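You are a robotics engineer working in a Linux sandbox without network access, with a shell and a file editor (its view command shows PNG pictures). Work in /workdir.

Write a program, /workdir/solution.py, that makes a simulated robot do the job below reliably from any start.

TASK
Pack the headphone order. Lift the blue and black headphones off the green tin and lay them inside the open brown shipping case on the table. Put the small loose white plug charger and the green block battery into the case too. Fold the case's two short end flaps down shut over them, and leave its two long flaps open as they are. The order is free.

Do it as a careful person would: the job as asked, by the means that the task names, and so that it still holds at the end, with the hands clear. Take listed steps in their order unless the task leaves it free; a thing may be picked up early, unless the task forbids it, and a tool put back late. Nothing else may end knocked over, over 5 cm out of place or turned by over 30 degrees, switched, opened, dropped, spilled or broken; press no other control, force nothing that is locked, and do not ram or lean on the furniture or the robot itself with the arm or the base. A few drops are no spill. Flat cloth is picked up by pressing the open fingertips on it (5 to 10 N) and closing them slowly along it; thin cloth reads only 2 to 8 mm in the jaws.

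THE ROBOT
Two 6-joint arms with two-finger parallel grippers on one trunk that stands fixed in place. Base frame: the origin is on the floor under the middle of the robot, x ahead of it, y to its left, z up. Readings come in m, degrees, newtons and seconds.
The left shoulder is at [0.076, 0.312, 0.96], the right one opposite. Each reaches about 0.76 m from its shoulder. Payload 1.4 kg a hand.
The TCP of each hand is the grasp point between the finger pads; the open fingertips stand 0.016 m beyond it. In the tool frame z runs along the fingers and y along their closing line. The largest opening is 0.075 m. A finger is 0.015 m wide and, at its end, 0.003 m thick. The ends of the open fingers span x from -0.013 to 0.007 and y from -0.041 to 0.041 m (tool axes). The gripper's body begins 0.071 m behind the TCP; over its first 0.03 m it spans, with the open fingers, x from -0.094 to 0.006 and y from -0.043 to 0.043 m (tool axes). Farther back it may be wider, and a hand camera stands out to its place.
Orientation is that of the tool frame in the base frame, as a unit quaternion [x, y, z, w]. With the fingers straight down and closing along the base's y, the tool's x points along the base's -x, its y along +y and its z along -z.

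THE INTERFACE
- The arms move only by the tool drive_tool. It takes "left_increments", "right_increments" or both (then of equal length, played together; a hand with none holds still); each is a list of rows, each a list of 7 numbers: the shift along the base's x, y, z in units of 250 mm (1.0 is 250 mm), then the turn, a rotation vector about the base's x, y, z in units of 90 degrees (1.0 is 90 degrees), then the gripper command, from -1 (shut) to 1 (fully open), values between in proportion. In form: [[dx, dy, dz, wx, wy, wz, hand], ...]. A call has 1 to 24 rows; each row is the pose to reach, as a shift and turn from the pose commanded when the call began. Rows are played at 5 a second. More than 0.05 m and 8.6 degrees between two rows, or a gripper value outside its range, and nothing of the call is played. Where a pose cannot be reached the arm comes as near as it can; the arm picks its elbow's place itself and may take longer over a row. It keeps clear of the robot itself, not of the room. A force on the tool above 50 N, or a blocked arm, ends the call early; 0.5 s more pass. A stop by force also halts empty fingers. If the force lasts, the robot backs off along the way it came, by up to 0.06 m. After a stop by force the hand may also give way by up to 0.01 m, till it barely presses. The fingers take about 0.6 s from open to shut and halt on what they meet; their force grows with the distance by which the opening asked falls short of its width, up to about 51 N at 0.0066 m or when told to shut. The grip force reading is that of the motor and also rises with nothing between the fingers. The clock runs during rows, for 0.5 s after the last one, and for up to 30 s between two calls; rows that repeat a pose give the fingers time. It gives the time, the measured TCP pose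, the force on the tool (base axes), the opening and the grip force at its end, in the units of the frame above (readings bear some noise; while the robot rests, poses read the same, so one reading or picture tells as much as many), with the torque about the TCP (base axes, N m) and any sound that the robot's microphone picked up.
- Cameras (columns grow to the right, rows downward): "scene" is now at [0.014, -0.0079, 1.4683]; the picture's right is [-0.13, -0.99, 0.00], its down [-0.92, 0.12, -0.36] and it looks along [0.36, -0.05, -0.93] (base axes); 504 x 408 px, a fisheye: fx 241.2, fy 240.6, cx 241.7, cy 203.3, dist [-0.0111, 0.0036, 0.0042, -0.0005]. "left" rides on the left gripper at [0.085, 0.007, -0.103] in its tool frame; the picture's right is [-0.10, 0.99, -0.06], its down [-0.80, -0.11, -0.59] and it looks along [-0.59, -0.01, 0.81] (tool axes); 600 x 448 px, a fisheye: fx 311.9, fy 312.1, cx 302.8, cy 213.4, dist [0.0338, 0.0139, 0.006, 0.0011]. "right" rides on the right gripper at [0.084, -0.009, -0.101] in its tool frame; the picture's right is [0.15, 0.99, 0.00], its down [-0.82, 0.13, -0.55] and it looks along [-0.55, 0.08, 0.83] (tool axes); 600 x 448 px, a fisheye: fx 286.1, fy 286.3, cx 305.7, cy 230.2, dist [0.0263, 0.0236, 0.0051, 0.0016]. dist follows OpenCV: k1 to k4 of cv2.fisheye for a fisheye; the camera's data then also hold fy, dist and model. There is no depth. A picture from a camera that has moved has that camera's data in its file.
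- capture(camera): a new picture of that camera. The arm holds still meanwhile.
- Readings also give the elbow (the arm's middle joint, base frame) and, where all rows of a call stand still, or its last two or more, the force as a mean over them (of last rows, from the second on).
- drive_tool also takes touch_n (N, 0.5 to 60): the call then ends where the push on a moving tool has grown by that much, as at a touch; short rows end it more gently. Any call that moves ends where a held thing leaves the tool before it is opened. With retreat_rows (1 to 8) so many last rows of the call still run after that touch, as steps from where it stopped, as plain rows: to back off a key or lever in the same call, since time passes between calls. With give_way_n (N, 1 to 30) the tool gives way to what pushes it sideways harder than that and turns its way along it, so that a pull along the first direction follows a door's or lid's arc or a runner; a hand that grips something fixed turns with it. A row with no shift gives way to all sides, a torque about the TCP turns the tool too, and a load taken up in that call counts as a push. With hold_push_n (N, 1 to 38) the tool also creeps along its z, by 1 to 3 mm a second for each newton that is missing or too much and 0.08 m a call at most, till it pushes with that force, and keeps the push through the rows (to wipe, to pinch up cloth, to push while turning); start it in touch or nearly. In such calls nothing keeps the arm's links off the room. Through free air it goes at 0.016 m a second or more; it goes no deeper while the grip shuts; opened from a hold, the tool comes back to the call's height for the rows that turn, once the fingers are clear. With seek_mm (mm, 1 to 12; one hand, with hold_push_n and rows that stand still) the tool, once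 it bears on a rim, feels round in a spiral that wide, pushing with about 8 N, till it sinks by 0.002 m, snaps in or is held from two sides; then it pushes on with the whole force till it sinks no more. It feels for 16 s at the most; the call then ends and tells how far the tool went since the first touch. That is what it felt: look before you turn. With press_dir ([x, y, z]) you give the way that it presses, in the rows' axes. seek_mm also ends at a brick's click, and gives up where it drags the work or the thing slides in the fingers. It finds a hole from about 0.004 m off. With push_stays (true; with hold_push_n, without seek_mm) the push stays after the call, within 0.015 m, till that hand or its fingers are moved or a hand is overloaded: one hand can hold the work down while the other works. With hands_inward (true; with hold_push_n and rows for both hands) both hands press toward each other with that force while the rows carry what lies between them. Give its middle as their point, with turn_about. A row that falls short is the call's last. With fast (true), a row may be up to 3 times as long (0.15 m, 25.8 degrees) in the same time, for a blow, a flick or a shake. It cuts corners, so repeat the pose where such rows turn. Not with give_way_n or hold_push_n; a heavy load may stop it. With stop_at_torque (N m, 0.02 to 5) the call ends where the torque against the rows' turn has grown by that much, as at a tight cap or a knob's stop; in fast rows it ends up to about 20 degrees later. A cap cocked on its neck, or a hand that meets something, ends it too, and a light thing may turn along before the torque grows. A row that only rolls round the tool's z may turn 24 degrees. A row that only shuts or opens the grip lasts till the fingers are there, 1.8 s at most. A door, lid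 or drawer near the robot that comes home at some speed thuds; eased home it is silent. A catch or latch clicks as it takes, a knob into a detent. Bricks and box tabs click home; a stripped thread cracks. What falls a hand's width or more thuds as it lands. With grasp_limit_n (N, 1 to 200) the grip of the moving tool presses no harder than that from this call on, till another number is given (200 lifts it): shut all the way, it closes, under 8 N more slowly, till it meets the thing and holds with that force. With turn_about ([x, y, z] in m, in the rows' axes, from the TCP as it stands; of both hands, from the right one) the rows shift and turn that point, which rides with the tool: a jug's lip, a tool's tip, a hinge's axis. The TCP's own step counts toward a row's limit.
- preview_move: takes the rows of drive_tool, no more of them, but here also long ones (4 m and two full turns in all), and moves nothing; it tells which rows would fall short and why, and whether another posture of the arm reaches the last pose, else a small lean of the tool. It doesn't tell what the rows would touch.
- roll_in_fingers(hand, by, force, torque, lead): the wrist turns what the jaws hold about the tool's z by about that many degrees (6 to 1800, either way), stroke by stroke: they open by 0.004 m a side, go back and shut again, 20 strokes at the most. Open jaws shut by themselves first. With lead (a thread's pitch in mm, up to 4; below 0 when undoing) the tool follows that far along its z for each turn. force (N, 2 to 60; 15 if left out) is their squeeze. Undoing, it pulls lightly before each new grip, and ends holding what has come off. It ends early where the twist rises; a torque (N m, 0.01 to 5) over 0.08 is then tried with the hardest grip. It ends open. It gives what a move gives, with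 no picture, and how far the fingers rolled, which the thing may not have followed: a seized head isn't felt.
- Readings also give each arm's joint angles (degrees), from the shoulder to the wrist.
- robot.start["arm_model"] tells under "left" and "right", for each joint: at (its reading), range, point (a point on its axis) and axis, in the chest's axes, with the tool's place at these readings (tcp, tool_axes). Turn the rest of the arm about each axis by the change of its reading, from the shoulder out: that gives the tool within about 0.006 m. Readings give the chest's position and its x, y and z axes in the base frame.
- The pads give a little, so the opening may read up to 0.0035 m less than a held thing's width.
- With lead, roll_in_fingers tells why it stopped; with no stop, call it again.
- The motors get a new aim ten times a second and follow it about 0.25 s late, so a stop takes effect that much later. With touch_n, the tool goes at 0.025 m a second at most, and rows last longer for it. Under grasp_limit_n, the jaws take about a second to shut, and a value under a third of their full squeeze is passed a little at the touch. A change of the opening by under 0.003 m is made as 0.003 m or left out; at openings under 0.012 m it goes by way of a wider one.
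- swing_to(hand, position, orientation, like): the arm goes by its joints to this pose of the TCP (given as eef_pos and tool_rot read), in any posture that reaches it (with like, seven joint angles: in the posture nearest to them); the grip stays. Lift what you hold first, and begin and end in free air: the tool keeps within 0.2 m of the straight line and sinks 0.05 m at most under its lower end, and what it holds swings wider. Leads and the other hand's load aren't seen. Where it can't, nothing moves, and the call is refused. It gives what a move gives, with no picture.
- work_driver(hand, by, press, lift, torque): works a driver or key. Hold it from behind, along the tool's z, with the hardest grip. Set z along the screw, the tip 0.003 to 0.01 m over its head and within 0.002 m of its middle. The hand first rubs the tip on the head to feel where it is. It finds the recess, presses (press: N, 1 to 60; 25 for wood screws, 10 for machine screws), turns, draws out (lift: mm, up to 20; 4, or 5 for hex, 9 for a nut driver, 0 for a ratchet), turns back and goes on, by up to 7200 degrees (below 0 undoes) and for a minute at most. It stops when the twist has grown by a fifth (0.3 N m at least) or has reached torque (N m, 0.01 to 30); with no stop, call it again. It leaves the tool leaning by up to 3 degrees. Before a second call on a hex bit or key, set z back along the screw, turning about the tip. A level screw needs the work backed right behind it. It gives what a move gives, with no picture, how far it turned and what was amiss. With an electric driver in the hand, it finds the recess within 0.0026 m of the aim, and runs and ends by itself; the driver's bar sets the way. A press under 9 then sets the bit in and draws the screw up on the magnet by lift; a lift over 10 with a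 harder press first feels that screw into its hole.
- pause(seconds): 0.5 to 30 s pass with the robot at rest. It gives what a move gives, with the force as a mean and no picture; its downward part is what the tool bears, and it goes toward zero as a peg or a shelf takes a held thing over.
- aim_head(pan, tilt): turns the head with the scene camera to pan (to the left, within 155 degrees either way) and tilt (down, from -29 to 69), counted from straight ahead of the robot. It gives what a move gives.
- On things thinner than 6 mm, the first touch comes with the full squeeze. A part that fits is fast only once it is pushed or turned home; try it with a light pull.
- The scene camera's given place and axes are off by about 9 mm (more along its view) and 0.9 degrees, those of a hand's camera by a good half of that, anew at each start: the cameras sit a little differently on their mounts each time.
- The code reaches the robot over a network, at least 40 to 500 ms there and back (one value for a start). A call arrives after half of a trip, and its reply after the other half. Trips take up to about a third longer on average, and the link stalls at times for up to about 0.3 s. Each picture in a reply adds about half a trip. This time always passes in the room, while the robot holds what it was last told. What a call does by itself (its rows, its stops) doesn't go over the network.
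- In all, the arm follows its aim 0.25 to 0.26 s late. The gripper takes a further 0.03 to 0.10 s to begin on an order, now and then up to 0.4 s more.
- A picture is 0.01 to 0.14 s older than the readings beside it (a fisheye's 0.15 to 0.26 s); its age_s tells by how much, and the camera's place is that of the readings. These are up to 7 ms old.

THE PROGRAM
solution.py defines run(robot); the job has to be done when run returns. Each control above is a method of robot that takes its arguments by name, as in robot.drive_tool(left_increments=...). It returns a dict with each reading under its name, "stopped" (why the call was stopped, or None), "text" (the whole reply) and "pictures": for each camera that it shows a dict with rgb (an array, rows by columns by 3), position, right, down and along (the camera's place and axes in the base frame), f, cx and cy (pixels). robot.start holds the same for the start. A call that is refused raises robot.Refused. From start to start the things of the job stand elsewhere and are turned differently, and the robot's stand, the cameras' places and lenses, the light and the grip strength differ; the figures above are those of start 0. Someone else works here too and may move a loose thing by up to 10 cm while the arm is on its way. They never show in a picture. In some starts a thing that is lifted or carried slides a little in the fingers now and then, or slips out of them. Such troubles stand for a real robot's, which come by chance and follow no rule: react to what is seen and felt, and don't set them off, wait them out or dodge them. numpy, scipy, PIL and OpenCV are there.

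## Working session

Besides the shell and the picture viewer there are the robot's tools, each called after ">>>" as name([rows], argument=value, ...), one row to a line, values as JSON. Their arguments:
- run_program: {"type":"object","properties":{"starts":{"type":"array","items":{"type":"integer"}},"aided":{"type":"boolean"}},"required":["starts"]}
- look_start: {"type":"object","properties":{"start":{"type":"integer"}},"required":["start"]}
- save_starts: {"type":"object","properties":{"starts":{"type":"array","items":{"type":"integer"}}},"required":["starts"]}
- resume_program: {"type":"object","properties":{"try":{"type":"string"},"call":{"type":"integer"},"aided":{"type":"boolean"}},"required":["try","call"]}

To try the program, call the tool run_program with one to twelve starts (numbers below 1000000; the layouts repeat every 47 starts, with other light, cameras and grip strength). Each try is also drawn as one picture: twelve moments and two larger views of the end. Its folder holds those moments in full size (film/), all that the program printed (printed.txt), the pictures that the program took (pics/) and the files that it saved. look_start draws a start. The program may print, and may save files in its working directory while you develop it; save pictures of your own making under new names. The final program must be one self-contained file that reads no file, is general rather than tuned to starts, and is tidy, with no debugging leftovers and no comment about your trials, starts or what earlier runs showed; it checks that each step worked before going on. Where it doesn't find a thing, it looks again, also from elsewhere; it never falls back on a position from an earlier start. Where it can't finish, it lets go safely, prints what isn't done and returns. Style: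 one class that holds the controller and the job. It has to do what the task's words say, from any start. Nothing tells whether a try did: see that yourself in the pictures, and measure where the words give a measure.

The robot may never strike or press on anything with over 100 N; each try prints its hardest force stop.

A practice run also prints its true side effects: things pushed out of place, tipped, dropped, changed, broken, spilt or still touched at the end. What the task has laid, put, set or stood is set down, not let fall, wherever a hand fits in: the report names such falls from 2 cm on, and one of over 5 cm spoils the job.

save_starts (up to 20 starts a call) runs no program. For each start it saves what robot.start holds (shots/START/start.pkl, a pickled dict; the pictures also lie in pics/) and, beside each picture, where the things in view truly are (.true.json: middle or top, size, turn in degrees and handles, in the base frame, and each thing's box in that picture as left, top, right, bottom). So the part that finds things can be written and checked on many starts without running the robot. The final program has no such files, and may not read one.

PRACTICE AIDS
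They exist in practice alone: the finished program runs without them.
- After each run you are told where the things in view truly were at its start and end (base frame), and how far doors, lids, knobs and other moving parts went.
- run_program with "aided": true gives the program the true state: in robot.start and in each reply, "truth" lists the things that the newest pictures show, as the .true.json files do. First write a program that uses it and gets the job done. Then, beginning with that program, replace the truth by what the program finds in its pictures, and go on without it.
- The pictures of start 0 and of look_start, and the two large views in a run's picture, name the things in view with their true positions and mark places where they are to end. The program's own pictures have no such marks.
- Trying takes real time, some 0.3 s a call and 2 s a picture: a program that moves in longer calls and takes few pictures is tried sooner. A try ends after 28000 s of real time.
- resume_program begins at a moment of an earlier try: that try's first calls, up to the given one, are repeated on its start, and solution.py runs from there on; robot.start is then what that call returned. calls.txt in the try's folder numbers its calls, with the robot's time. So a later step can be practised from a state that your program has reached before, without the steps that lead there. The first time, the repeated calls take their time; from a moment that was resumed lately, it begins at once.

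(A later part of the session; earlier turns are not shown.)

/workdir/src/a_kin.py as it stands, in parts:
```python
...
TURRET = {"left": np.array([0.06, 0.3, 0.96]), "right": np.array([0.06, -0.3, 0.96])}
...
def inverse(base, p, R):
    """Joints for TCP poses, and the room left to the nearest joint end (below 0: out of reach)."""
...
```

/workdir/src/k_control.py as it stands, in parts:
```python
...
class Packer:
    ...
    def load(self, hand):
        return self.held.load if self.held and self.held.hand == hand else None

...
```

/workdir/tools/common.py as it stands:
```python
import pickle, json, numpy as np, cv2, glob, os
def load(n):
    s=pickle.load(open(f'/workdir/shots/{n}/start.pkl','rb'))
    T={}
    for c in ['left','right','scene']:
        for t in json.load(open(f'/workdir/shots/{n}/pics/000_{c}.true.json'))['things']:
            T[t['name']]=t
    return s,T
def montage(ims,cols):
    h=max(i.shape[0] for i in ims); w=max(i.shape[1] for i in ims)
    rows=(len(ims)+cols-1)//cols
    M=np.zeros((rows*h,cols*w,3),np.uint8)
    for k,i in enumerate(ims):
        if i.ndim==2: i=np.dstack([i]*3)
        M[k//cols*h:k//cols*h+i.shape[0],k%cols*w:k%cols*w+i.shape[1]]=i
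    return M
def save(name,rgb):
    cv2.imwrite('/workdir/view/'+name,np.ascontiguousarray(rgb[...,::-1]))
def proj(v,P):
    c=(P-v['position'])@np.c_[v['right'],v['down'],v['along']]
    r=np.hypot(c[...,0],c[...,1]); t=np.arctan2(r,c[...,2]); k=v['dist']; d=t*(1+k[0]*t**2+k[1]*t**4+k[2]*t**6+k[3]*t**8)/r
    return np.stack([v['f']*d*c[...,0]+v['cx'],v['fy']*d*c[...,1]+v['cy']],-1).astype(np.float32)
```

```bash
cd /workdir && cat > tools/lg.sh <<'E'
#!/bin/sh
# compact log
grep -v -E '^> (photograph|settle|look_at|travel|best_push|best_tow|best_transfer|room_for|locate)|^< (look_at|approach|room_for|locate)' /workdir/runs/$1/log.txt | cut -c1-${2:-210}
E
chmod +x tools/lg.sh; tools/lg.sh 008_start1 | sed -n '/found/,$p' | awk '/^!/{n++} n<3' | head -130
```

```text
  found {name=battery u=[ 0.468 -0.361  0.819 -2.715  1.195] v=[ 0.468 -0.361  0.819 -2.715  0.03   0.02   0.051] quality=0.791 stance=0 close=0}
> look_closely battery [ 0.468 -0.361  0.845]
   #30 right 24 t 73.6 [0.4862, -0.284, 1.1024] F [0.5, 0.2, 2.0] open 0.0751 0.0  
   #31 right 22 t 78.7 [0.4181, -0.4539, 0.9804] F [-0.4, 1.4, 0.5] open 0.0751 0.1  
   #33 capture right
  found {name=battery u=[ 0.459 -0.36   0.822  3.5    1.012] v=[ 0.459 -0.36   0.822  3.5    0.026  0.017  0.044] quality=0.733 stance=0 close=1}
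> look_closely battery [ 0.459 -0.36   0.844]
   #34 right 10 t 83.2 [0.3857, -0.361, 0.9809] F [4.1, -1.6, 2.6] open 0.0751 0.1  
   #36 capture right
  found {name=battery u=[ 0.458 -0.361  0.821  0.397  1.046] v=[ 0.458 -0.361  0.821  0.397  0.027  0.017  0.045] quality=0.992 stance=0 close=2}
  found {name=charger u=[ 0.361 -0.257  0.819 -1.752  0.933] v=[ 0.361 -0.257  0.819 -1.752  0.04   0.033  0.023] quality=0.614 stance=0 close=2}
  found {name=headphones u=[ 0.571  0.299  0.823 -0.331  1.037] v=[ 0.571  0.299  0.875 -0.331  1.037] quality=0.462 stance=0 close=0}
> look_closely headphones [ 0.728 -0.085  0.841]
   #37 right 24 t 92.4 [0.4943, -0.3348, 1.1608] F [-6.9, -2.7, -7.1] open 0.0751 0.0  
   #38 right 9 t 94.9 [0.5944, -0.1231, 1.0682] F [4.2, 3.0, 3.2] open 0.0751 0.0  
   #40 capture right
  found {name=headphones u=[ 0.571  0.299  0.823 -0.331  1.037] v=[ 0.571  0.299  0.875 -0.331  1.037] quality=0.462 stance=0 close=0}
> look_closely headphones [0.571 0.299 0.906]
   #41 right 24 t 102.7 [0.1526, -0.5058, 1.2109] F [-3.0, -1.5, -2.1] open 0.0751 0.0  
   #42 right 3 t 103.9 [0.11, -0.4771, 1.2031] F [2.2, 1.5, 1.5] open 0.0751 0.0  
   #43 left 14 t 107.4 [0.4936, 0.289, 1.1352] F [-2.1, 0.9, -2.2] open 0.0751 0.1  
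   #45 capture left
  found {name=headphones u=[ 0.568  0.302  0.821 -0.283  1.048] v=[ 0.568  0.302  0.874 -0.283  1.048] quality=0.734 stance=0 close=1}
> look_closely headphones [0.568 0.302 0.905]
   #46 left 7 t 111.7 [0.5185, 0.4294, 1.1265] F [-1.6, -1.7, -0.6] open 0.0751 0.2  
   #48 capture left
  found {name=headphones u=[ 0.569  0.306  0.819 -0.25   1.053] v=[ 0.569  0.306  0.872 -0.25   1.053] quality=0.787 stance=0 close=2}
> pack battery
  found {name=battery u=[ 0.458 -0.361  0.821  0.397  1.046] v=[ 0.458 -0.361  0.821  0.397  0.027  0.017  0.045] quality=0.992 stance=0 close=2}
> plan_packing battery
< best_transfer {hand=left cost=2.559 taken=0.899 u=[-0.757  0.001 -0.158 -0.01  -0.002 -0.046 -0.014 -0.759  0.133 -0.065]} 0.5s
< best_transfer {hand=right cost=0.082 taken=0.073 u=[-0.627  0.005  0.013 -0.    -0.     0.085  0.031  0.87   0.012 -0.021]} 0.8s
< plan_packing {hand=right cost=0.082 taken=0.073 u=[-0.627  0.005  0.013 -0.    -0.     0.085  0.031  0.87   0.012 -0.021]} 1.3s
> take {hand=right cost=0.082 taken=0.073 u=[-0.627  0.005  0.013 -0.    -0.     0.085  0.031  0.87   0.012 -0.021]}
   #49 left 16 t 120.4 [0.0999, 0.4628, 1.1894] F [1.4, -0.1, 3.5] open 0.0751 0.1  
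> set_grip right 0.061 15
   #50 right 3 t 122.3 [0.1085, -0.476, 1.2011] F [-1.2, -0.2, 0.0] open 0.0629 0.1  
> approach right [-0.25   0.28   2.119  0.221  0.364 -0.563] 0.065
   #51 right 17 t 126.4 [0.4639, -0.3656, 0.9617] F [1.7, -2.2, 2.3] open 0.0629 0.1  
> confirm_case
   #53 capture scene
   #54 right 6 t 129.7 [0.4637, -0.3632, 0.9214] F [-4.2, 0.2, -1.7] open 0.0629 0.1  
> last_look right {name=battery u=[ 0.458 -0.361  0.821  0.397  1.046] v=[ 0.458 -0.361  0.821  0.397  0.027  0.017  0.045] quality=0.992 stance=0 close=2}
   #56 capture right
  last look {name=battery u=[ 0.458 -0.363  0.821  0.398  1.066] v=[ 0.458 -0.363  0.821  0.398  0.027  0.018  0.046] quality=1.195 stance=0 close=1}
< last_look [ 0.    -0.002  0.   ] 0.1s
   #57 right 9 t 133.6 [0.4672, -0.3657, 0.8654] F [-0.4, -0.9, 1.9] open 0.0629 0.1  
   #58 right 1 t 134.5 [0.4656, -0.3655, 0.8609] F [-0.4, -0.3, 1.9] open 0.0629 0.1  
> set_grip right 0.000 30
   #59 right 3 t 137.6 [0.466, -0.3656, 0.8596] F [-0.5, -0.6, 2.0] open 0.0181 27.5  
   #60 right 14 t 141.1 [0.4619, -0.3657, 0.9543] F [0.2, 1.2, -3.5] open 0.0181 27.7  
> set_down [ 0.559  1.054  0.807  0.753  0.391 -0.608] {name=battery v=[0.551 0.046 0.826 1.268 0.027 0.017 0.045]}
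> approach right [ 0.559  1.054  0.807  0.753  0.391 -0.608] 0.035
   #61 right 24 t 146.6 [0.5663, -0.162, 1.1238] F [-8.8, -2.2, -6.0] open 0.0181 27.8  
   #62 right 12 t 149.9 [0.5558, 0.0336, 1.012] F [-12.2, -6.3, -5.2] open 0.0181 28.0  
> confirm_case
   #64 capture scene
   #65 right 14 t 154.8 [0.5581, 0.0431, 0.9056] F [-4.8, -3.4, 0.8] open 0.0181 27.5  
   #66 right 1 t 155.6 [0.5572, 0.043, 0.8997] F [-2.0, -1.3, -0.2] open 0.0181 27.5  
   #67 right 1 t 156.4 [0.5579, 0.0463, 0.9009] F [-7.7, -5.1, -1.8] open 0.0181 27.4  
   #68 right 6 t 158.4 [0.556, 0.0593, 0.873] F [-0.4, -0.5, 1.4] open 0.0181 28.0  
> set_grip right 0.034
   #69 right 3 t 159.8 [0.5562, 0.0597, 0.8667] F [2.9, 1.7, 1.0] open 0.034 0.0  
   #70 right 16 t 163.7 [0.5546, 0.0506, 0.9834] F [-3.1, -2.4, -1.5] open 0.034 0.1  
  found {quality=0 close=0}
> look_closely battery [0.551 0.046 0.849]
> set_grip right 0.075 15
   #71 right 3 t 165.2 [0.5547, 0.0502, 0.9803] F [3.7, 2.8, 1.1] open 0.0745 0.0  
   #72 right 24 t 170.7 [0.5608, 0.0059, 1.0163] F [2.1, 1.0, -0.5] open 0.0745 0.1  
   #74 capture right
  found {name=battery u=[0.557 0.047 0.828 1.359 0.957] v=[0.557 0.047 0.828 1.359 0.024 0.016 0.041] quality=1.052 stance=0 close=1}
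> pack charger
  found {quality=0 close=0}
> look_closely charger [ 0.361 -0.257  0.831]
   #75 right 24 t 178.0 [0.3415, -0.1584, 1.0878] F [2.6, 1.8, 2.6] open 0.0745 0.0  
   #76 right 10 t 180.8 [0.3167, -0.2203, 1.0132] F [2.5, 3.1, 2.6] open 0.0745 0.1  
   #78 capture right
  found {name=charger u=[ 0.363 -0.256  0.82  -1.707  0.88 ] v=[ 0.363 -0.256  0.82  -1.707  0.038  0.031  0.022] quality=1.092 stance=0 close=1}
> look_closely charger [ 0.363 -0.256  0.831]
   #79 right 24 t 188.2 [0.2597, -0.2658, 0.9636] F [1.8, 1.9, 1.2] open 0.0745 0.0  
   #80 right 8 t 190.4 [0.2801, -0.2757, 0.9619] F [1.7, 0.1, 0.9] open 0.0745 0.0  
   #82 capture right
  found {name=charger u=[ 0.36  -0.257  0.819 -1.719  0.981] v=[ 0.36  -0.257  0.819 -1.719  0.042  0.034  0.024] quality=0.917 stance=0 close=2}
> plan_packing charger
< best_transfer {hand=left cost=2.252 taken=0.575 u=[-0.685  0.034 -0.038 -0.01  -0.003 -0.044 -0.011 -0.759  0.091 -0.075]} 0.4s
< best_transfer {hand=right cost=0.337 taken=0.249 u=[-0.694 -0.008 -0.051  0.     0.003  0.032  0.053  0.26   0.007  0.101]} 0.6s
< plan_packing {hand=right cost=0.337 taken=0.249 u=[-0.694 -0.008 -0.051  0.     0.003  0.032  0.053  0.26   0.007  0.101]} 1.1s
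> take {hand=right cost=0.337 taken=0.249 u=[-0.694 -0.008 -0.051  0.     0.003  0.032  0.053  0.26   0.007  0.101]}
> approach right [-0.1    0.171  2.255  0.641  0.69  -1.442] 0.065
   #83 right 24 t 199.0 [0.3239, -0.2903, 0.9555] F [-3.4, 4.1, -1.4] open 0.0745 0.1  
   #84 right 3 t 200.3 [0.3516, -0.2936, 0.9613] F [-4.1, 4.4, -1.2] open 0.0745 0.0  
> confirm_case
   #86 capture scene
   #87 right 9 t 204.3 [0.3565, -0.2943, 0.9026] F [1.7, -3.5, -0.7] open 0.0745 0.1  
   #88 right 1 t 205.2 [0.3538, -0.2943, 0.9033] F [0.8, -0.7, -3.4] open 0.0745 0.1  
   #89 right 1 t 206.0 [0.3538, -0.2958, 0.9065] F [3.1, -1.0, -2.0] open 0.0745 0.0  
> last_look right {name=charger u=[ 0.36  -0.257  0.819 -1.719  0.981] v=[ 0.36  -0.257  0.819 -1.719  0.042  0.034  0.024] quality=0.917 stance=0 close=2}
   #91 capture right
  last look {name=charger u=[ 0.36  -0.254  0.819 -1.738  0.995] v=[ 0.36  -0.254  0.819 -1.738  0.043  0.035  0.024] quality=0.945 stance=0 close=1}
< last_look [-0.001  0.003  0.   ] 0.1s
   #92 right 11 t 210.5 [0.3708, -0.2534, 0.8565] F [-1.6, -0.8, 2.0] open 0.0745 0.0  
   #93 right 1 t 211.3 [0.3689, -0.253, 0.8514] F [-0.3, -1.6, 1.5] open 0.0745 0.0  
> set_grip right 0.000 30
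   #94 right 3 t 214.2 [0.3684, -0.2537, 0.849] F [-0.6, 0.5, 0.6] open 0.0365 27.3  
   #95 right 19 t 217.9 [0.3387, -0.2808, 0.9147] F [0.6, -0.9, 1.0] open 0.0 0.1 stopped in row 12 (right hand): the held thing left the tool; the commanded pose is now the measured one ['stopped in row 12 (ri
! take the right arm stopped short: stopped in row 12 (right hand): the held thing left the tool; the commanded pose is now the measured one
! pack the right arm stopped short: stopped in row 12 (right hand): the held thing left the tool; the commanded pose is now the measured one
> recover
> set_grip right 0.000 30
   #97 right 3 t 220.8 [0.3387, -0.2808, 0.9147] F [-0.4, 1.0, 0.3] open 0.0 0.0  
> check_case
   #98 right 10 t 223.6 [0.3372, -0.2799, 0.983] F [1.0, -0.3, -3.2] open 0.0 0.1  
   #99 right 24 t 229.3 [0.1305, -0.4814, 1.183] F [0.5, 0.2, 0.1] open 0.0 0.1  
   #100 right 2 t 230.3 [0.1118, -0.478, 1.199] F [1.0, -0.1, -2.7] open 0.0 0.0  
   #102 capture scene
> pack charger
  found {name=charger u=[ 0.298 -0.255  0.821  1.667  0.88 ] v=[ 0.298 -0.255  0.821  1.667  0.038  0.031  0.022] quality=0.646 stance=0 close=0}
> look_closely charger [ 0.339 -0.281  0.841]
> set_grip right 0.075 15
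   #103 right 3 t 233.9 [0.1104, -0.4771, 1.1991] F [-1.3, -1.7, -1.0] open 0.0748 0.2  
   #104 right 13 t 237.2 [0.3904, -0.3313, 1.002] F [0.7, -1.5, 2.7] open 0.0748 0.0  
   #106 capture right
  found {name=charger u=[ 0.292 -0.257  0.821 -1.409  0.945] v=[ 0.292 -0.257  0.821 -1.409  0.041  0.033  0.023] quality=0.595 stance=0 close=1}
> look_closely charger [ 0.292 -0.257  0.833]
   #107 right 16 t 243.0 [0.2816, -0.2168, 0.9986] F [3.2, 0.0, 2.0] open 0.0748 0.1  
   #109 capture right
  found {name=charger u=[ 0.293 -0.259  0.822 -1.365  1.006] v=[ 0.293 -0.259  0.822 -1.365  0.043  0.035  0.025] quality=0.717 stance=0 close=2}
> plan_packing charger
< best_transfer {hand=left cost=2.674 taken=0.748 u=[-0.724  0.    -0.134 -0.01  -0.001 -0.049 -0.016 -0.754  0.097 -0.091]} 0.5s
< best_transfer {hand=right cost=0.083 taken=0.037 u=[ 0.127 -0.007 -0.011 -0.     0.001  0.003  0.04   0.08   0.029 -0.049]} 0.7s
```

View /workdir/runs/008_start1/film.png

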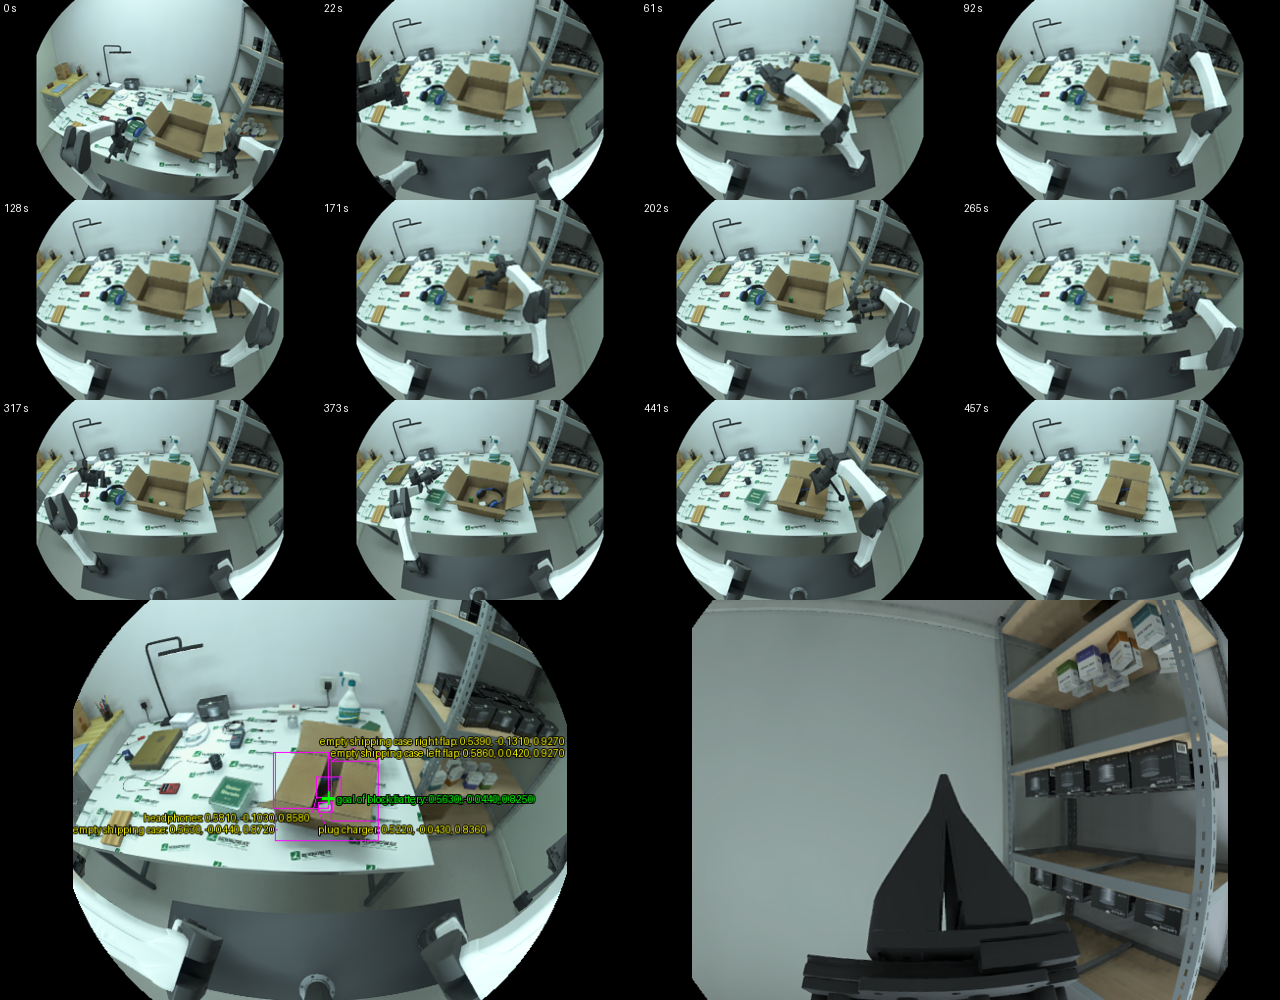

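```bash
cd /workdir && grep -B7 -m1 'short: None' runs/008_start1/log.txt | cut -c1-700; echo ......; tail -12 runs/008_start1/log.txt | cut -c1-200; echo ......;  grep -B6 -m7 '^! .*short: None' runs/008_start7/log.txt | grep -v '^!' | cut -c1-600
```

```text
< approach <(3, 6)> 0.1s
   #184 right 24 t 418.3 [0.5919, -0.1705, 1.0205] F [-7.8, -0.2, 1.6] open 0.0 25.1  
   #185 right 22 t 423.3 [0.6042, -0.1249, 0.9571] F [1.2, -0.3, 2.2] open 0.0 25.6  ['heard: thud']
> check_case
   #186 right 10 t 426.0 [0.6034, -0.1235, 1.0345] F [-2.5, -0.4, -0.7] open 0.0 25.8  
> travel right [-1.309 -0.611  1.484  1.431  0.     0.   ]
   #187 right 21 t 426.9 [0.6034, -0.1235, 1.0346] F [-2.8, -0.1, 0.7] open 0.0 25.7  ["right hand out of reach, approached as far as the arm can: row 1 (row 1: the arm can't take that pose from this posture; short by 0.016 m and 1.0 degrees)"]
! travel the right arm stopped short: None
......
   #196 right 1 t 444.3 [0.461, -0.0923, 1.0016] F [0.3, -1.4, -2.3] open 0.0 25.3  
   #197 right 1 t 445.2 [0.4618, -0.0898, 1.014] F [-7.2, -4.4, -5.1] open 0.0 24.5  
< approach <(4, 6)> 0.1s
   #198 right 10 t 447.9 [0.4636, -0.0863, 0.957] F [5.4, 1.6, 3.6] open 0.0 25.2  
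> check_case
   #199 right 10 t 450.6 [0.4631, -0.0858, 1.0388] F [-4.6, -3.1, -3.6] open 0.0 24.9  
> travel right [-1.309 -0.611  1.484  1.431  0.     0.   ]
   #200 right 21 t 455.5 [0.11, -0.4723, 1.212] F [3.8, 1.9, -2.1] open 0.0 25.9  
> photograph scene
   #202 capture scene
< work () 35.0s
cpu 35.354227014
......
< best_tow {hand=left index=0 cost=0.000 u=[ 0.     0.066 -0.096  0.754  0.59 ]} 0.4s
> tow [ 0.424 -0.035  0.714  1.983]
> best_tow [ 0.424 -0.035  0.714  1.983]
< best_tow {hand=left index=0 cost=0.000 u=[ 0.     0.066 -0.096  0.754  0.59 ]} 0.4s
> travel right [-1.309 -0.611  1.484  1.431  0.     0.   ]
   #118 right 24 t 310.5 [0.6142, 0.0045, 1.1351] F [-2.5, -0.3, -2.4] open 0.0748 0.1  ['right hand out of reach, approached as far as the arm can: row 5 (row 5: the arm is stretched; short by 0.011 m and 1.0 degrees)']
--
> fold 2
> stroke 2
> best_push {v=[ 0.44  -0.067  0.714  2.417  0.271  0.217  0.099  0.109  0.61   0.776  1.055  0.797]} 2
< best_push (0.108, right) 0.1s
> travel left [ 1.309 -0.611  1.484  1.431  0.     0.   ]
   #179 left 24 t 458.7 [0.4451, -0.1243, 1.0006] F [-0.4, -0.2, 1.7] open 0.0745 0.0  ["left hand out of reach, approached as far as the arm can: row 2 (row 2: the arm can't take that pose from this posture; short by 0.027 m and 4.0 degrees)"]
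```

```bash
cd /workdir && grep -h 'out of reach' runs/008_start*/log.txt | cut -c1-330; sed -n '185,188p' runs/008_start1/calls.txt | cut -c1-600; tools/lg.sh 008_start7 170 | sed -n '/pack headphones/,$p' | head -120
```

```text
   #156 left 1 t 344.0 [0.5961, -0.031, 0.9161] F [-2.5, 0.5, -0.5] open 0.0327 39.4  ['left hand out of reach, approached as far as the arm can: row 1 (row 1: the arm is stretched; short by 0.008 m and 0.0 degrees)']
   #157 left 1 t 344.9 [0.5957, -0.0308, 0.9165] F [-0.8, 0.5, 0.0] open 0.0327 39.9  ['left hand out of reach, approached as far as the arm can: row 1 (row 1: the arm is stretched; short by 0.005 m and 0.0 degrees)']
   #187 right 21 t 426.9 [0.6034, -0.1235, 1.0346] F [-2.8, -0.1, 0.7] open 0.0 25.7  ["right hand out of reach, approached as far as the arm can: row 1 (row 1: the arm can't take that pose from this posture; short by 0.016 m and 1.0 degrees)"]
   #118 right 24 t 310.5 [0.6142, 0.0045, 1.1351] F [-2.5, -0.3, -2.4] open 0.0748 0.1  ['right hand out of reach, approached as far as the arm can: row 5 (row 5: the arm is stretched; short by 0.011 m and 1.0 degrees)']
   #179 left 24 t 458.7 [0.4451, -0.1243, 1.0006] F [-0.4, -0.2, 1.7] open 0.0745 0.0  ["left hand out of reach, approached as far as the arm can: row 2 (row 2: the arm can't take that pose from this posture; short by 0.027 m and 4.0 degrees)"]
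   #186 right 24 t 482.4 [0.1904, -0.383, 1.3418] F [-0.3, 0.4, -0.6] open 0.0 0.0  ["right hand out of reach, approached as far as the arm can: row 11 (row 11: the arm can't take that pose from this posture; short by 0.028 m and 6.0 degrees)"]
   #188 right 24 t 487.2 [0.0703, -0.4273, 1.2553] F [0.4, -0.4, 1.3] open 0.0 0.1  ['right hand out of reach, approached as far as the arm can: row 10 (row 10: joint 4 at its end (1 is at the shoulder); short by 0.021 m and 7.0 degrees)']
   #189 right 24 t 488.7 [0.0693, -0.4276, 1.2542] F [-0.2, -0.5, -0.5] open 0.0 0.0  ['right hand out of reach, approached as far as the arm can: row 1 (row 1: joint 4 at its end (1 is at the shoulder); short by 0.007 m and 2.0 degrees)']
   #191 right 24 t 491.8 [0.0691, -0.4276, 1.2542] F [0.5, -0.3, 0.6] open 0.0 0.1  ['right hand out of reach, approached as far as the arm can: row 1 (row 1: joint 4 at its end (1 is at the shoulder); short by 0.007 m and 2.0 degrees)']
   #193 right 24 t 494.8 [0.0678, -0.4274, 1.2527] F [-0.4, 0.3, 3.6] open 0.0 0.1  ['right hand out of reach, approached as far as the arm can: row 1 (row 1: joint 4 at its end (1 is at the shoulder); short by 0.007 m and 2.0 degrees)']
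   #194 right 24 t 496.4 [0.0637, -0.4275, 1.2513] F [0.1, -1.2, 1.9] open 0.0 0.0  ['right hand out of reach, approached as far as the arm can: row 2 (row 2: joint 4 at its end (1 is at the shoulder); short by 0.014 m and 5.0 degrees)']
   #196 right 24 t 499.6 [0.0588, -0.4273, 1.2472] F [0.6, -0.7, 1.0] open 0.0 0.0  ['right hand out of reach, approached as far as the arm can: row 2 (row 2: joint 4 at its end (1 is at the shoulder); short by 0.015 m and 5.0 degrees)']
   #198 right 24 t 502.8 [0.0525, -0.4267, 1.2449] F [-1.0, -0.4, 2.1] open 0.0 0.2  ['right hand out of reach, approached as far as the arm can: row 2 (row 2: joint 4 at its end (1 is at the shoulder); short by 0.016 m and 5.0 degrees)']
   #199 right 24 t 504.0 [0.0516, -0.4266, 1.2441] F [0.1, 0.3, 0.1] open 0.0 0.0  ['right hand out of reach, approached as far as the arm can: row 1 (row 1: joint 4 at its end (1 is at the shoulder); short by 0.006 m and 2.0 degrees)']
   #201 right 24 t 506.9 [0.0512, -0.4265, 1.2442] F [0.0, 0.2, 1.2] open 0.0 0.0  ['right hand out of reach, approached as far as the arm can: row 1 (row 1: joint 4 at its end (1 is at the shoulder); short by 0.007 m and 2.0 degrees)']
185 423.3 s drive_tool
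186 426.0 s drive_tool
187 426.9 s drive_tool
188 428.5 s pause
> pack headphones
  found {quality=0 close=0}
> look_closely headphones [0.755 0.097 0.791]
   #107 right 24 t 280.0 [0.6032, -0.0137, 1.0085] F [7.6, 7.3, 3.1] open 0.0748 0.0  
   #108 right 6 t 282.1 [0.6302, 0.0086, 1.091] F [-7.0, -6.0, -3.5] open 0.0748 0.0  
   #110 capture right
  found {name=headphones u=[ 0.752  0.099  0.715 -0.566  0.996] v=[ 0.752  0.099  0.765 -0.566  0.996] quality=0.460 stance=0 close=1}
> look_closely headphones [0.752 0.099 0.795]
   #111 right 5 t 286.7 [0.676, -0.0054, 0.9794] F [-7.8, -3.7, -0.5] open 0.0748 0.1  
   #113 capture right
  found {name=headphones u=[ 0.771  0.116  0.713 -0.562  1.138] v=[ 0.771  0.116  0.713 -0.562  1.138] quality=0.550 stance=1 close=0}
> look_closely headphones [0.771 0.116 0.748]
   #114 right 24 t 295.2 [0.5871, 0.0826, 0.9862] F [0.4, -0.4, -0.1] open 0.0748 0.2  
   #115 right 8 t 297.9 [0.589, 0.112, 1.0394] F [-2.9, -2.2, 0.1] open 0.0748 0.0  
   #117 capture right
  found {name=headphones u=[ 0.753  0.1    0.714 -0.639  0.994] v=[ 0.753  0.1    0.764 -0.639  0.994] quality=0.678 stance=0 close=2}
> plan_packing headphones
< best_transfer {hand=left cost=10.694 taken=1.108 u=[-1.195  0.097  0.101 -0.009  0.005 -0.053 -0.014  0.789  0.285  0.283]} 0.3s
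> bring_within_reach <function Packer.plan_packing.<locals>.<lambda> at 0x7f00ebc9bce0>
< best_transfer {hand=left cost=6.529 taken=0.979 u=[-0.766 -0.063  0.114  0.01  -0.007 -0.038 -0.01  -0.149  0.148  0.339]} 0.3s
< best_transfer {hand=left cost=14.456 taken=1.954 u=[-1.076  0.054  0.008  0.01   0.008 -0.019 -0.001 -0.485  0.138 -0.055]} 0.3s
< best_transfer {hand=left cost=6.223 taken=0.594 u=[-0.851  0.093  0.1   -0.002  0.002 -0.03  -0.017  0.782 -0.215  0.306]} 0.3s
< best_transfer {hand=left cost=9.696 taken=0.537 u=[-1.052  0.003  0.079  0.005  0.003 -0.049 -0.017  0.641  0.122  0.391]} 0.3s
< best_transfer {hand=left cost=9.155 taken=1.286 u=[-1.085 -0.094  0.166 -0.009  0.004 -0.046 -0.011  0.238  0.343  0.315]} 0.3s
< best_transfer {hand=left cost=13.975 taken=0.987 u=[-1.137 -0.026 -0.092  0.005  0.004 -0.022 -0.001 -0.481  0.164 -0.067]} 0.3s
< best_transfer {hand=left cost=13.148 taken=0.760 u=[-1.079 -0.047 -0.01   0.009  0.006 -0.029 -0.01   0.519  0.086  0.092]} 0.3s
< best_transfer {hand=left cost=6.714 taken=0.597 u=[-0.901  0.021 -0.047 -0.009  0.001 -0.042 -0.013  0.006  0.189  0.316]} 0.3s
< best_transfer {hand=left cost=5.415 taken=0.331 u=[-0.805 -0.021  0.027  0.005  0.003 -0.045  0.01  -0.714  0.212  0.292]} 0.3s
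< best_transfer {hand=left cost=10.647 taken=1.865 u=[-1.091  0.058  0.231 -0.008  0.005 -0.047  0.017 -0.722  0.391  0.022]} 0.3s
< best_transfer {hand=left cost=9.591 taken=0.723 u=[-1.131 -0.045 -0.023 -0.003  0.009 -0.042  0.018 -0.091  0.391  0.166]} 0.3s
< best_transfer {hand=left cost=5.276 taken=0.844 u=[-0.791 -0.004  0.09   0.009  0.008 -0.042  0.01  -1.313  0.298  0.007]} 0.3s
< best_transfer {hand=left cost=13.058 taken=0.640 u=[-1.079 -0.048 -0.017  0.008  0.004 -0.028 -0.009  0.011  0.13   0.035]} 0.3s
< best_transfer {hand=left cost=13.831 taken=0.933 u=[-1.068 -0.165 -0.023  0.002  0.002 -0.013 -0.003 -0.023  0.162  0.034]} 0.3s
< best_transfer {hand=left cost=6.164 taken=0.280 u=[-0.87   0.056 -0.032  0.002 -0.001 -0.033 -0.015  0.41  -0.076  0.391]} 0.3s
< best_transfer {hand=left cost=8.382 taken=0.825 u=[-1.034  0.003  0.093  0.006  0.005 -0.046 -0.014  0.645  0.142  0.391]} 0.3s
< best_transfer {hand=left cost=5.670 taken=0.861 u=[-0.878 -0.035 -0.069 -0.006  0.009 -0.039 -0.008 -0.077  0.116  0.32 ]} 0.3s
< best_transfer {hand=left cost=10.197 taken=1.003 u=[-1.3    0.07  -0.016 -0.008  0.008 -0.049 -0.017  0.56   0.163  0.188]} 0.3s
< best_transfer {hand=left cost=10.694 taken=1.108 u=[-1.195  0.097  0.101 -0.009  0.005 -0.053 -0.014  0.789  0.285  0.283]} 0.3s
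< best_tow {hand=left index=0 cost=0.000 u=[ 0.     0.066 -0.096  0.754  0.59 ]} 0.4s
> tow [ 0.424 -0.035  0.714  1.983]
< best_tow {hand=left index=0 cost=0.000 u=[ 0.     0.066 -0.096  0.754  0.59 ]} 0.4s
   #118 right 24 t 310.5 [0.6142, 0.0045, 1.1351] F [-2.5, -0.3, -2.4] open 0.0748 0.1  ['right hand out of reach, approached as far as the arm can: row 5 (row 5: the arm
! travel the right arm stopped short: None
! tow the right arm stopped short: None
! bring_within_reach the right arm stopped short: None
! plan_packing the right arm stopped short: None
! pack the right arm stopped short: None
> recover
> check_case
   #120 right 24 t 318.1 [0.0988, -0.4735, 1.2031] F [3.0, 0.1, -0.2] open 0.0748 0.1  
   #122 capture scene
> pack headphones
  found {quality=0 close=0}
> look_closely headphones [0.753 0.1   0.794]
   #123 left 24 t 326.0 [0.6023, 0.3386, 1.0393] F [-5.3, 0.0, -1.0] open 0.075 0.1  
   #124 left 5 t 328.0 [0.6426, 0.1643, 0.9738] F [2.0, -1.2, 2.2] open 0.075 0.0  
   #126 capture left
  found {name=headphones u=[ 0.756  0.094  0.713 -0.596  0.956] v=[ 0.756  0.094  0.761 -0.596  0.956] quality=0.836 stance=0 close=1}
> look_closely headphones [0.756 0.094 0.79 ]
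   #127 left 21 t 335.9 [0.605, 0.2239, 0.9275] F [-1.5, -0.8, -0.6] open 0.075 0.1  
   #129 capture left
  found {name=headphones u=[ 0.753  0.099  0.712 -0.588  0.958] v=[ 0.753  0.099  0.761 -0.588  0.958] quality=0.800 stance=0 close=2}
> plan_packing headphones
< best_transfer {hand=left cost=7.186 taken=0.775 u=[-1.005 -0.085  0.12   0.002  0.005 -0.044  0.018 -0.364  0.39   0.112]} 0.3s
> bring_within_reach <function Packer.plan_packing.<locals>.<lambda> at 0x7f00ebc9a480>
< best_transfer {hand=left cost=4.856 taken=0.824 u=[-0.82  -0.019  0.126  0.001  0.01  -0.039 -0.016 -0.149  0.113  0.284]} 0.3s
< best_transfer {hand=left cost=16.454 taken=3.602 u=[-1.05   0.105 -0.013  0.01   0.007 -0.017 -0.007 -0.46   0.153 -0.023]} 0.3s
< best_transfer {hand=left cost=5.402 taken=0.677 u=[-0.882  0.065  0.092 -0.007  0.003 -0.041 -0.013  0.631 -0.149  0.319]} 0.3s
< best_transfer {hand=left cost=7.645 taken=1.044 u=[-0.968 -0.024  0.165  0.008  0.002 -0.045 -0.014  1.057 -0.092  0.391]} 0.3s
< best_transfer {hand=left cost=7.509 taken=0.891 u=[-1.024 -0.119  0.057 -0.003  0.003 -0.047 -0.012  0.202  0.309  0.3  ]} 0.3s
< best_transfer {hand=left cost=5.007 taken=0.354 u=[-0.819 -0.059  0.049  0.002  0.004 -0.042  0.012 -1.066  0.318  0.002]} 0.3s
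< best_transfer {hand=left cost=14.639 taken=1.319 u=[-1.194 -0.003 -0.159  0.004  0.005 -0.025 -0.01  -0.355  0.191  0.018]} 0.3s
< best_transfer {hand=left cost=6.144 taken=1.182 u=[-0.885  0.094  0.13  -0.008  0.004 -0.043 -0.015  0.35   0.014  0.35 ]} 0.3s
< best_transfer {hand=left cost=7.322 taken=0.825 u=[-1.012 -0.003  0.117  0.004  0.008 -0.04   0.012  0.024  0.321  0.273]} 0.3s
< best_transfer {hand=left cost=7.046 taken=0.583 u=[-1.022 -0.023  0.052  0.006  0.006 -0.047 -0.013  0.572  0.164  0.377]} 0.3s
< best_transfer {hand=left cost=7.529 taken=0.947 u=[-1.003 -0.052  0.089  0.006  0.01  -0.045  0.002 -0.365  0.391  0.128]} 0.3s
< best_transfer {hand=left cost=5.632 taken=0.631 u=[-0.879 -0.026  0.051 -0.009  0.002 -0.048  0.014 -1.358  0.325  0.017]} 0.3s
< best_transfer {hand=left cost=7.423 taken=1.041 u=[-1.023 -0.041  0.029  0.005  0.01  -0.041  0.016 -0.411  0.388  0.112]} 0.3s
< best_transfer {hand=left cost=5.813 taken=0.692 u=[-0.871  0.054  0.004 -0.001  0.001 -0.038 -0.019 -0.176  0.124  0.347]} 0.3s
< best_transfer {hand=left cost=4.801 taken=0.469 u=[-0.813 -0.045  0.062  0.001  0.004 -0.039  0.011 -0.984  0.305  0.104]} 0.3s
< best_transfer {hand=left cost=8.321 taken=0.754 u=[-0.991 -0.082  0.011  0.009 -0.001 -0.043 -0.016  1.175 -0.186  0.39 ]} 0.3s
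< best_transfer {hand=left cost=8.609 taken=1.622 u=[-1.029  0.071  0.276 -0.002  0.006 -0.046 -0.016  1.002 -0.126  0.391]} 0.3s
< best_transfer {hand=left cost=13.744 taken=0.773 u=[-1.024 -0.084 -0.039  0.008 -0.006 -0.017 -0.002 -0.525  0.169 -0.122]} 0.3s
< best_transfer {hand=left cost=7.186 taken=0.775 u=[-1.005 -0.085  0.12   0.002  0.005 -0.044  0.018 -0.364  0.39   0.112]} 0.3s
< best_tow {hand=left index=0 cost=0.001 u=[ 0.001  0.066 -0.096  0.368  0.569]} 0.4s
> tow [ 0.433 -0.071  0.714  2.384]
< best_tow {hand=left index=0 cost=0.001 u=[ 0.001  0.066 -0.096  0.368  0.569]} 0.4s
> set_grip left 0.045 15
   #130 left 3 t 350.4 [0.6051, 0.2237, 0.9276] F [-1.0, 0.4, 1.1] open 0.0449 0.0  
> approach left [-0.526  0.204  2.23   0.118  0.02  -1.456] 0.050
   #131 left 15 t 354.3 [0.3412, 0.1005, 0.9488] F [3.8, -0.5, 2.0] open 0.0449 0.0  
> confirm_case
   #133 capture scene
   #134 left 8 t 358.9 [0.3563, 0.0806, 0.9096] F [-2.6, 2.5, -0.2] open 0.0449 0.1  
   #135 left 1 t 360.0 [0.362, 0.0761, 0.9156] F [-2.0, 1.9, 0.0] open 0.0449 0.0  
   #136 left 1 t 361.2 [0.3625, 0.076, 0.9157] F [-0.4, 0.0, 2.6] open 0.0449 0.0  
   #137 left 8 t 363.8 [0.3838, 0.0618, 0.8645] F [-2.5, 2.5, 0.5] open 0.0449 0.1  
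> set_grip left 0.000 25
   #138 left 3 t 367.7 [0.3845, 0.0614, 0.8638] F [-2.0, 2.4, 0.4] open 0.0021 24.6  
   #139 left 10 t 370.5 [0.3184, 0.0508, 0.8645] F [3.9, -3.7, 0.2] open 0.0023 24.5  
   #140 left 1 t 371.6 [0.3122, 0.0505, 0.8645] F [4.8, -3.1, 0.9] open 0.0023 24.8  
> set_grip left 0.045
   #141 left 3 t 373.5 [0.3107, 0.0497, 0.8645] F [2.7, -0.6, -1.0] open 0.0445 0.0  
> check_case
   #142 left 14 t 377.2 [0.2554, 0.0902, 0.9426] F [-1.0, 1.4, -4.4] open 0.0445 0.0  
   #143 left 16 t 381.5 [0.101, 0.454, 1.177] F [3.8, -0.4, -4.5] open 0.0445 0.0  
   #145 capture scene
  found {name=headphones u=[ 0.758  0.096  0.713 -0.628  0.934] v=[ 0.758  0.096  0.76  -0.628  0.934] quality=0.517 stance=0 close=0}
> look_closely headphones [0.753 0.099 0.789]
> set_grip left 0.075 15
   #146 left 3 t 385.9 [0.1005, 0.4526, 1.178] F [0.5, 0.6, -0.7] open 0.0745 0.1  
   #147 left 24 t 391.6 [0.5533, 0.3496, 1.0824] F [-5.9, 1.1, -3.1] open 0.0745 0.0  
   #148 left 7 t 394.0 [0.6029, 0.1144, 1.0082] F [-10.3, 7.2, -3.5] open 0.0745 0.1  
   #150 capture left
  found {name=headphones u=[ 0.752  0.096  0.713 -0.61   0.97 ] v=[ 0.752  0.096  0.762 -0.61   0.97 ] quality=0.791 stance=0 close=1}
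> look_closely headphones [0.752 0.096 0.791]
   #151 left 9 t 400.0 [0.6723, 0.2318, 0.9444] F [-4.8, -0.8, -0.2] open 0.0745 0.1  
   #153 capture left
  found {name=headphones u=[ 0.753  0.097  0.712 -0.616  0.971] v=[ 0.753  0.097  0.761 -0.616  0.971] quality=0.824 stance=0 close=2}
< best_transfer {hand=left cost=5.056 taken=0.465 u=[-0.853  0.01  -0.005  0.     0.007 -0.041 -0.014  0.18  -0.001  0.345]} 0.3s
```

```bash
cd /workdir/tools && cat > t.py <<'E'
from lib import *
s,T=load(0)
m=s['arm_model']['right']
print(m.keys() if isinstance(m,dict) else type(m))
for j in (m['joints'] if 'joints' in m else m): print(j)
D=[]
for n in range(12):
    V,T=pickle.load(open(f'/workdir/runs/006_start{n}/views.pkl','rb'))
    for v in V:
        if v['cam']=='scene': continue
        h=v['cam']; st=v['st']; q=np.degrees(inverse(TURRET[h],np.array(st[h+'_eef_pos']),Rotation.from_quat(st[h+'_tool_rot']).as_matrix())[0]); j=np.array(st[h+'_joint angles'])
        D.append(np.r_[n,q,j])
    cv,cal,ps=pickle.load(open(f'/workdir/runs/006_start{n}/ba.pkl','rb')); print(np.degrees(cal['left'][:6]).round(1),np.degrees(cal['right'][:6]).round(1))
D=np.array(D); print(D[np.argsort(D[:,3])][[0,1,2,3,4,5,30,60,100]].round(1))
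E
python t.py; ./lg.sh 008_start7 170 | sed -n '/#153/,/#179/p'
```

```text
dict_keys(['at', 'range', 'point', 'axis', 'slides', 'tcp', 'tool_axes'])
at
range
point
axis
slides
tcp
tool_axes
[-0.6 -0.1 -0.1 -0.6  2.1  2.2] [ 0.3 -0.2  0.2  2.6 -2.3 -0.3]
[ 0.3 -0.1 -0.   1.3 -1.1 -1.9] [ 0.2  0.1 -0.2  4.9 -0.7  1.6]
[-0.3  0.4 -0.1  1.2  1.4  3.5] [-0.5  0.8 -0.3  4.3  0.4 -3. ]
[-0.2 -0.4 -0.1 -0.4  0.9 -3.2] [ 0.2 -0.2 -0.3  2.   0.3 -2.4]
[ 0.1 -0.1 -0.4  1.8 -0.9 -3.3] [ 0.2  0.2  0.2  2.1  0.3 -0.9]
[ 0.5 -0.5 -0.3 -2.7 -1.7 -0.9] [ 0.3 -0.5 -0.1 -0.5 -1.5 -2.8]
[ 0.3 -0.2  0.   1.  -0.2  1.6] [-0.9  0.1 -0.1  2.9  2.9 -0.4]
[-0.2 -0.   0.  -2.2  1.1 -0.4] [-0.4  0.  -0.2  2.   2.6 -1.5]
[ 0.2  0.   0.   1.  -0.5  0.4] [ 0.5  0.1  0.2  2.1 -1.4 -1.2]
[ 0.3 -0.3 -0.  -0.4 -2.2 -2.4] [-0.1  0.  -0.2 -0.8  0.4 -1.3]
[-0.5 -0.4 -0.2  0.9  2.9  3.2] [ 0.  -0.3 -0.   1.3  0.4  0.1]
[-0.3 -0.   0.   1.1  2.7 -0.2] [ 0.1 -0.1 -0.2 -1.3  1.   0.5]
[[   4.   -12.6   64.6   33.3   58.1   32.9  -45.6  -12.6   64.9    0.    32.7   58.5   57.1  -45.7]
 [   7.    -5.6   51.8   35.6   49.7  -34.9  -61.3    5.6   52.     0.    35.3   49.9   55.    61.2]
 [   8.    38.    25.1   36.9   82.8  -29.8  -72.6   38.    25.3    0.    36.7   82.9  119.8  -72.6]
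 [   5.   -38.4   19.    37.3   72.9  -13.   104.    38.4   18.9    0.    37.4   72.7   77.1 -104. ]
 [   2.    54.    30.4   37.5   62.7  -33.7 -105.5   53.9   30.3    0.    37.8   62.4  123.5 -105.6]
 [   9.    54.4   24.    37.6   80.4  -21.7  -82.4   54.4   24.1    0.    37.4   80.6  111.7  -82.3]
 [  10.    21.    24.2   49.9   59.8    3.8  109.6   20.9   24.3    0.    49.7   60.    86.2  109.6]
 [  10.    13.8   35.3   61.8   53.7  -22.4 -104.3  -13.8   35.2    0.    61.9   53.5   67.6  104.4]
 [   6.    -8.8   37.2   78.    68.7   24.    97.8   -8.8   37.3    0.    77.9   68.8   66.    97.7]]
   #153 capture left
  found {name=headphones u=[ 0.753  0.097  0.712 -0.616  0.971] v=[ 0.753  0.097  0.761 -0.616  0.971] quality=0.824 stance=0 close=2}
< best_transfer {hand=left cost=5.056 taken=0.465 u=[-0.853  0.01  -0.005  0.     0.007 -0.041 -0.014  0.18  -0.001  0.345]} 0.3s
< plan_packing {hand=left cost=5.056 taken=0.465 u=[-0.853  0.01  -0.005  0.     0.007 -0.041 -0.014  0.18  -0.001  0.345]} 11.9s
> take {hand=left cost=5.056 taken=0.465 u=[-0.853  0.01  -0.005  0.     0.007 -0.041 -0.014  0.18  -0.001  0.345]}
> set_grip left 0.074 15
   #154 left 3 t 404.7 [0.6724, 0.232, 0.9444] F [-4.3, 0.2, -0.1] open 0.0745 0.0  
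> approach left [-0.281  1.41   0.426  0.494 -0.297  0.257] 0.065
   #155 left 15 t 408.6 [0.6976, 0.0941, 0.8765] F [-12.4, 2.2, 0.7] open 0.0745 0.0  
> confirm_case
   #157 capture scene
   #158 left 4 t 412.4 [0.694, 0.0901, 0.8587] F [3.5, -0.6, -0.2] open 0.0745 0.1  
   #159 left 1 t 413.4 [0.6971, 0.0883, 0.8651] F [-10.4, 2.1, -0.3] open 0.0745 0.1  
   #160 left 1 t 414.7 [0.6974, 0.0879, 0.8603] F [7.0, -1.0, 0.8] open 0.0745 0.0  
> last_look left {name=headphones u=[ 0.753  0.097  0.712 -0.616  0.971] v=[ 0.753  0.097  0.761 -0.616  0.971] quality=0.824 stance=0 close=2}
   #162 capture left
  last look {name=headphones u=[ 0.756  0.091  0.712 -0.62   1.001] v=[ 0.756  0.091  0.763 -0.62   1.001] quality=0.787 stance=0 close=1}
< last_look [ 0.003 -0.006  0.   ] 0.3s
   #163 left 10 t 420.2 [0.6882, 0.0712, 0.7924] F [5.6, -2.3, -1.8] open 0.0745 0.0  
> set_grip left 0.000 45
   #164 left 3 t 422.9 [0.6866, 0.0708, 0.7895] F [1.1, -1.2, 0.8] open 0.0311 43.7  
   #165 left 10 t 425.8 [0.6902, 0.098, 0.8213] F [-3.2, 0.0, -2.8] open 0.0302 40.3  
> set_down [-0.82   0.932  1.247  0.398  0.055 -0.387] {name=headphones v=[ 0.48  -0.084  0.719 -0.437  0.971]}
> approach left [-0.82   0.932  1.247  0.398  0.055 -0.387] 0.035
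   #166 left 24 t 431.6 [0.4135, -0.1039, 0.9457] F [4.7, -5.3, 2.5] open 0.0302 39.7  
   #167 left 1 t 432.7 [0.3981, -0.1112, 0.9366] F [0.4, 0.9, -1.3] open 0.0302 39.5  
> confirm_case
   #169 capture scene
   #170 left 15 t 438.6 [0.4176, -0.1085, 0.8177] F [-1.3, 2.2, -1.6] open 0.0294 35.4  
   #171 left 1 t 440.0 [0.424, -0.1116, 0.8345] F [-9.4, 9.3, -3.2] open 0.0294 35.6  
   #172 left 6 t 442.1 [0.4301, -0.1089, 0.7949] F [4.9, -4.3, -1.8] open 0.0294 35.7  
> set_grip left 0.046
   #173 left 3 t 444.2 [0.4298, -0.109, 0.7934] F [2.7, -3.1, 0.6] open 0.0464 0.0  
   #174 left 10 t 447.2 [0.4458, -0.101, 0.8591] F [-1.4, -0.4, -3.2] open 0.0464 0.1  
  found {quality=0 close=0}
> look_closely headphones [ 0.48  -0.084  0.748]
> set_grip left 0.075 15
   #175 left 3 t 448.9 [0.4455, -0.1012, 0.8623] F [2.0, -2.4, -0.6] open 0.0745 0.0  
   #176 left 24 t 454.6 [0.4345, -0.131, 0.9799] F [4.2, -7.5, 1.7] open 0.0745 0.1  
   #178 capture left
  found {name=headphones u=[ 0.487 -0.089  0.719 -0.476  0.977] v=[ 0.487 -0.089  0.719 -0.476  0.977] quality=0.664 stance=0 close=1}
> fold 2
> stroke 2
< best_push (0.108, right) 0.1s
   #179 left 24 t 458.7 [0.4451, -0.1243, 1.0006] F [-0.4, -0.2, 1.7] open 0.0745 0.0  ["left hand out of reach, approached as far as the arm can: row 2 (row 2: the arm c
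```

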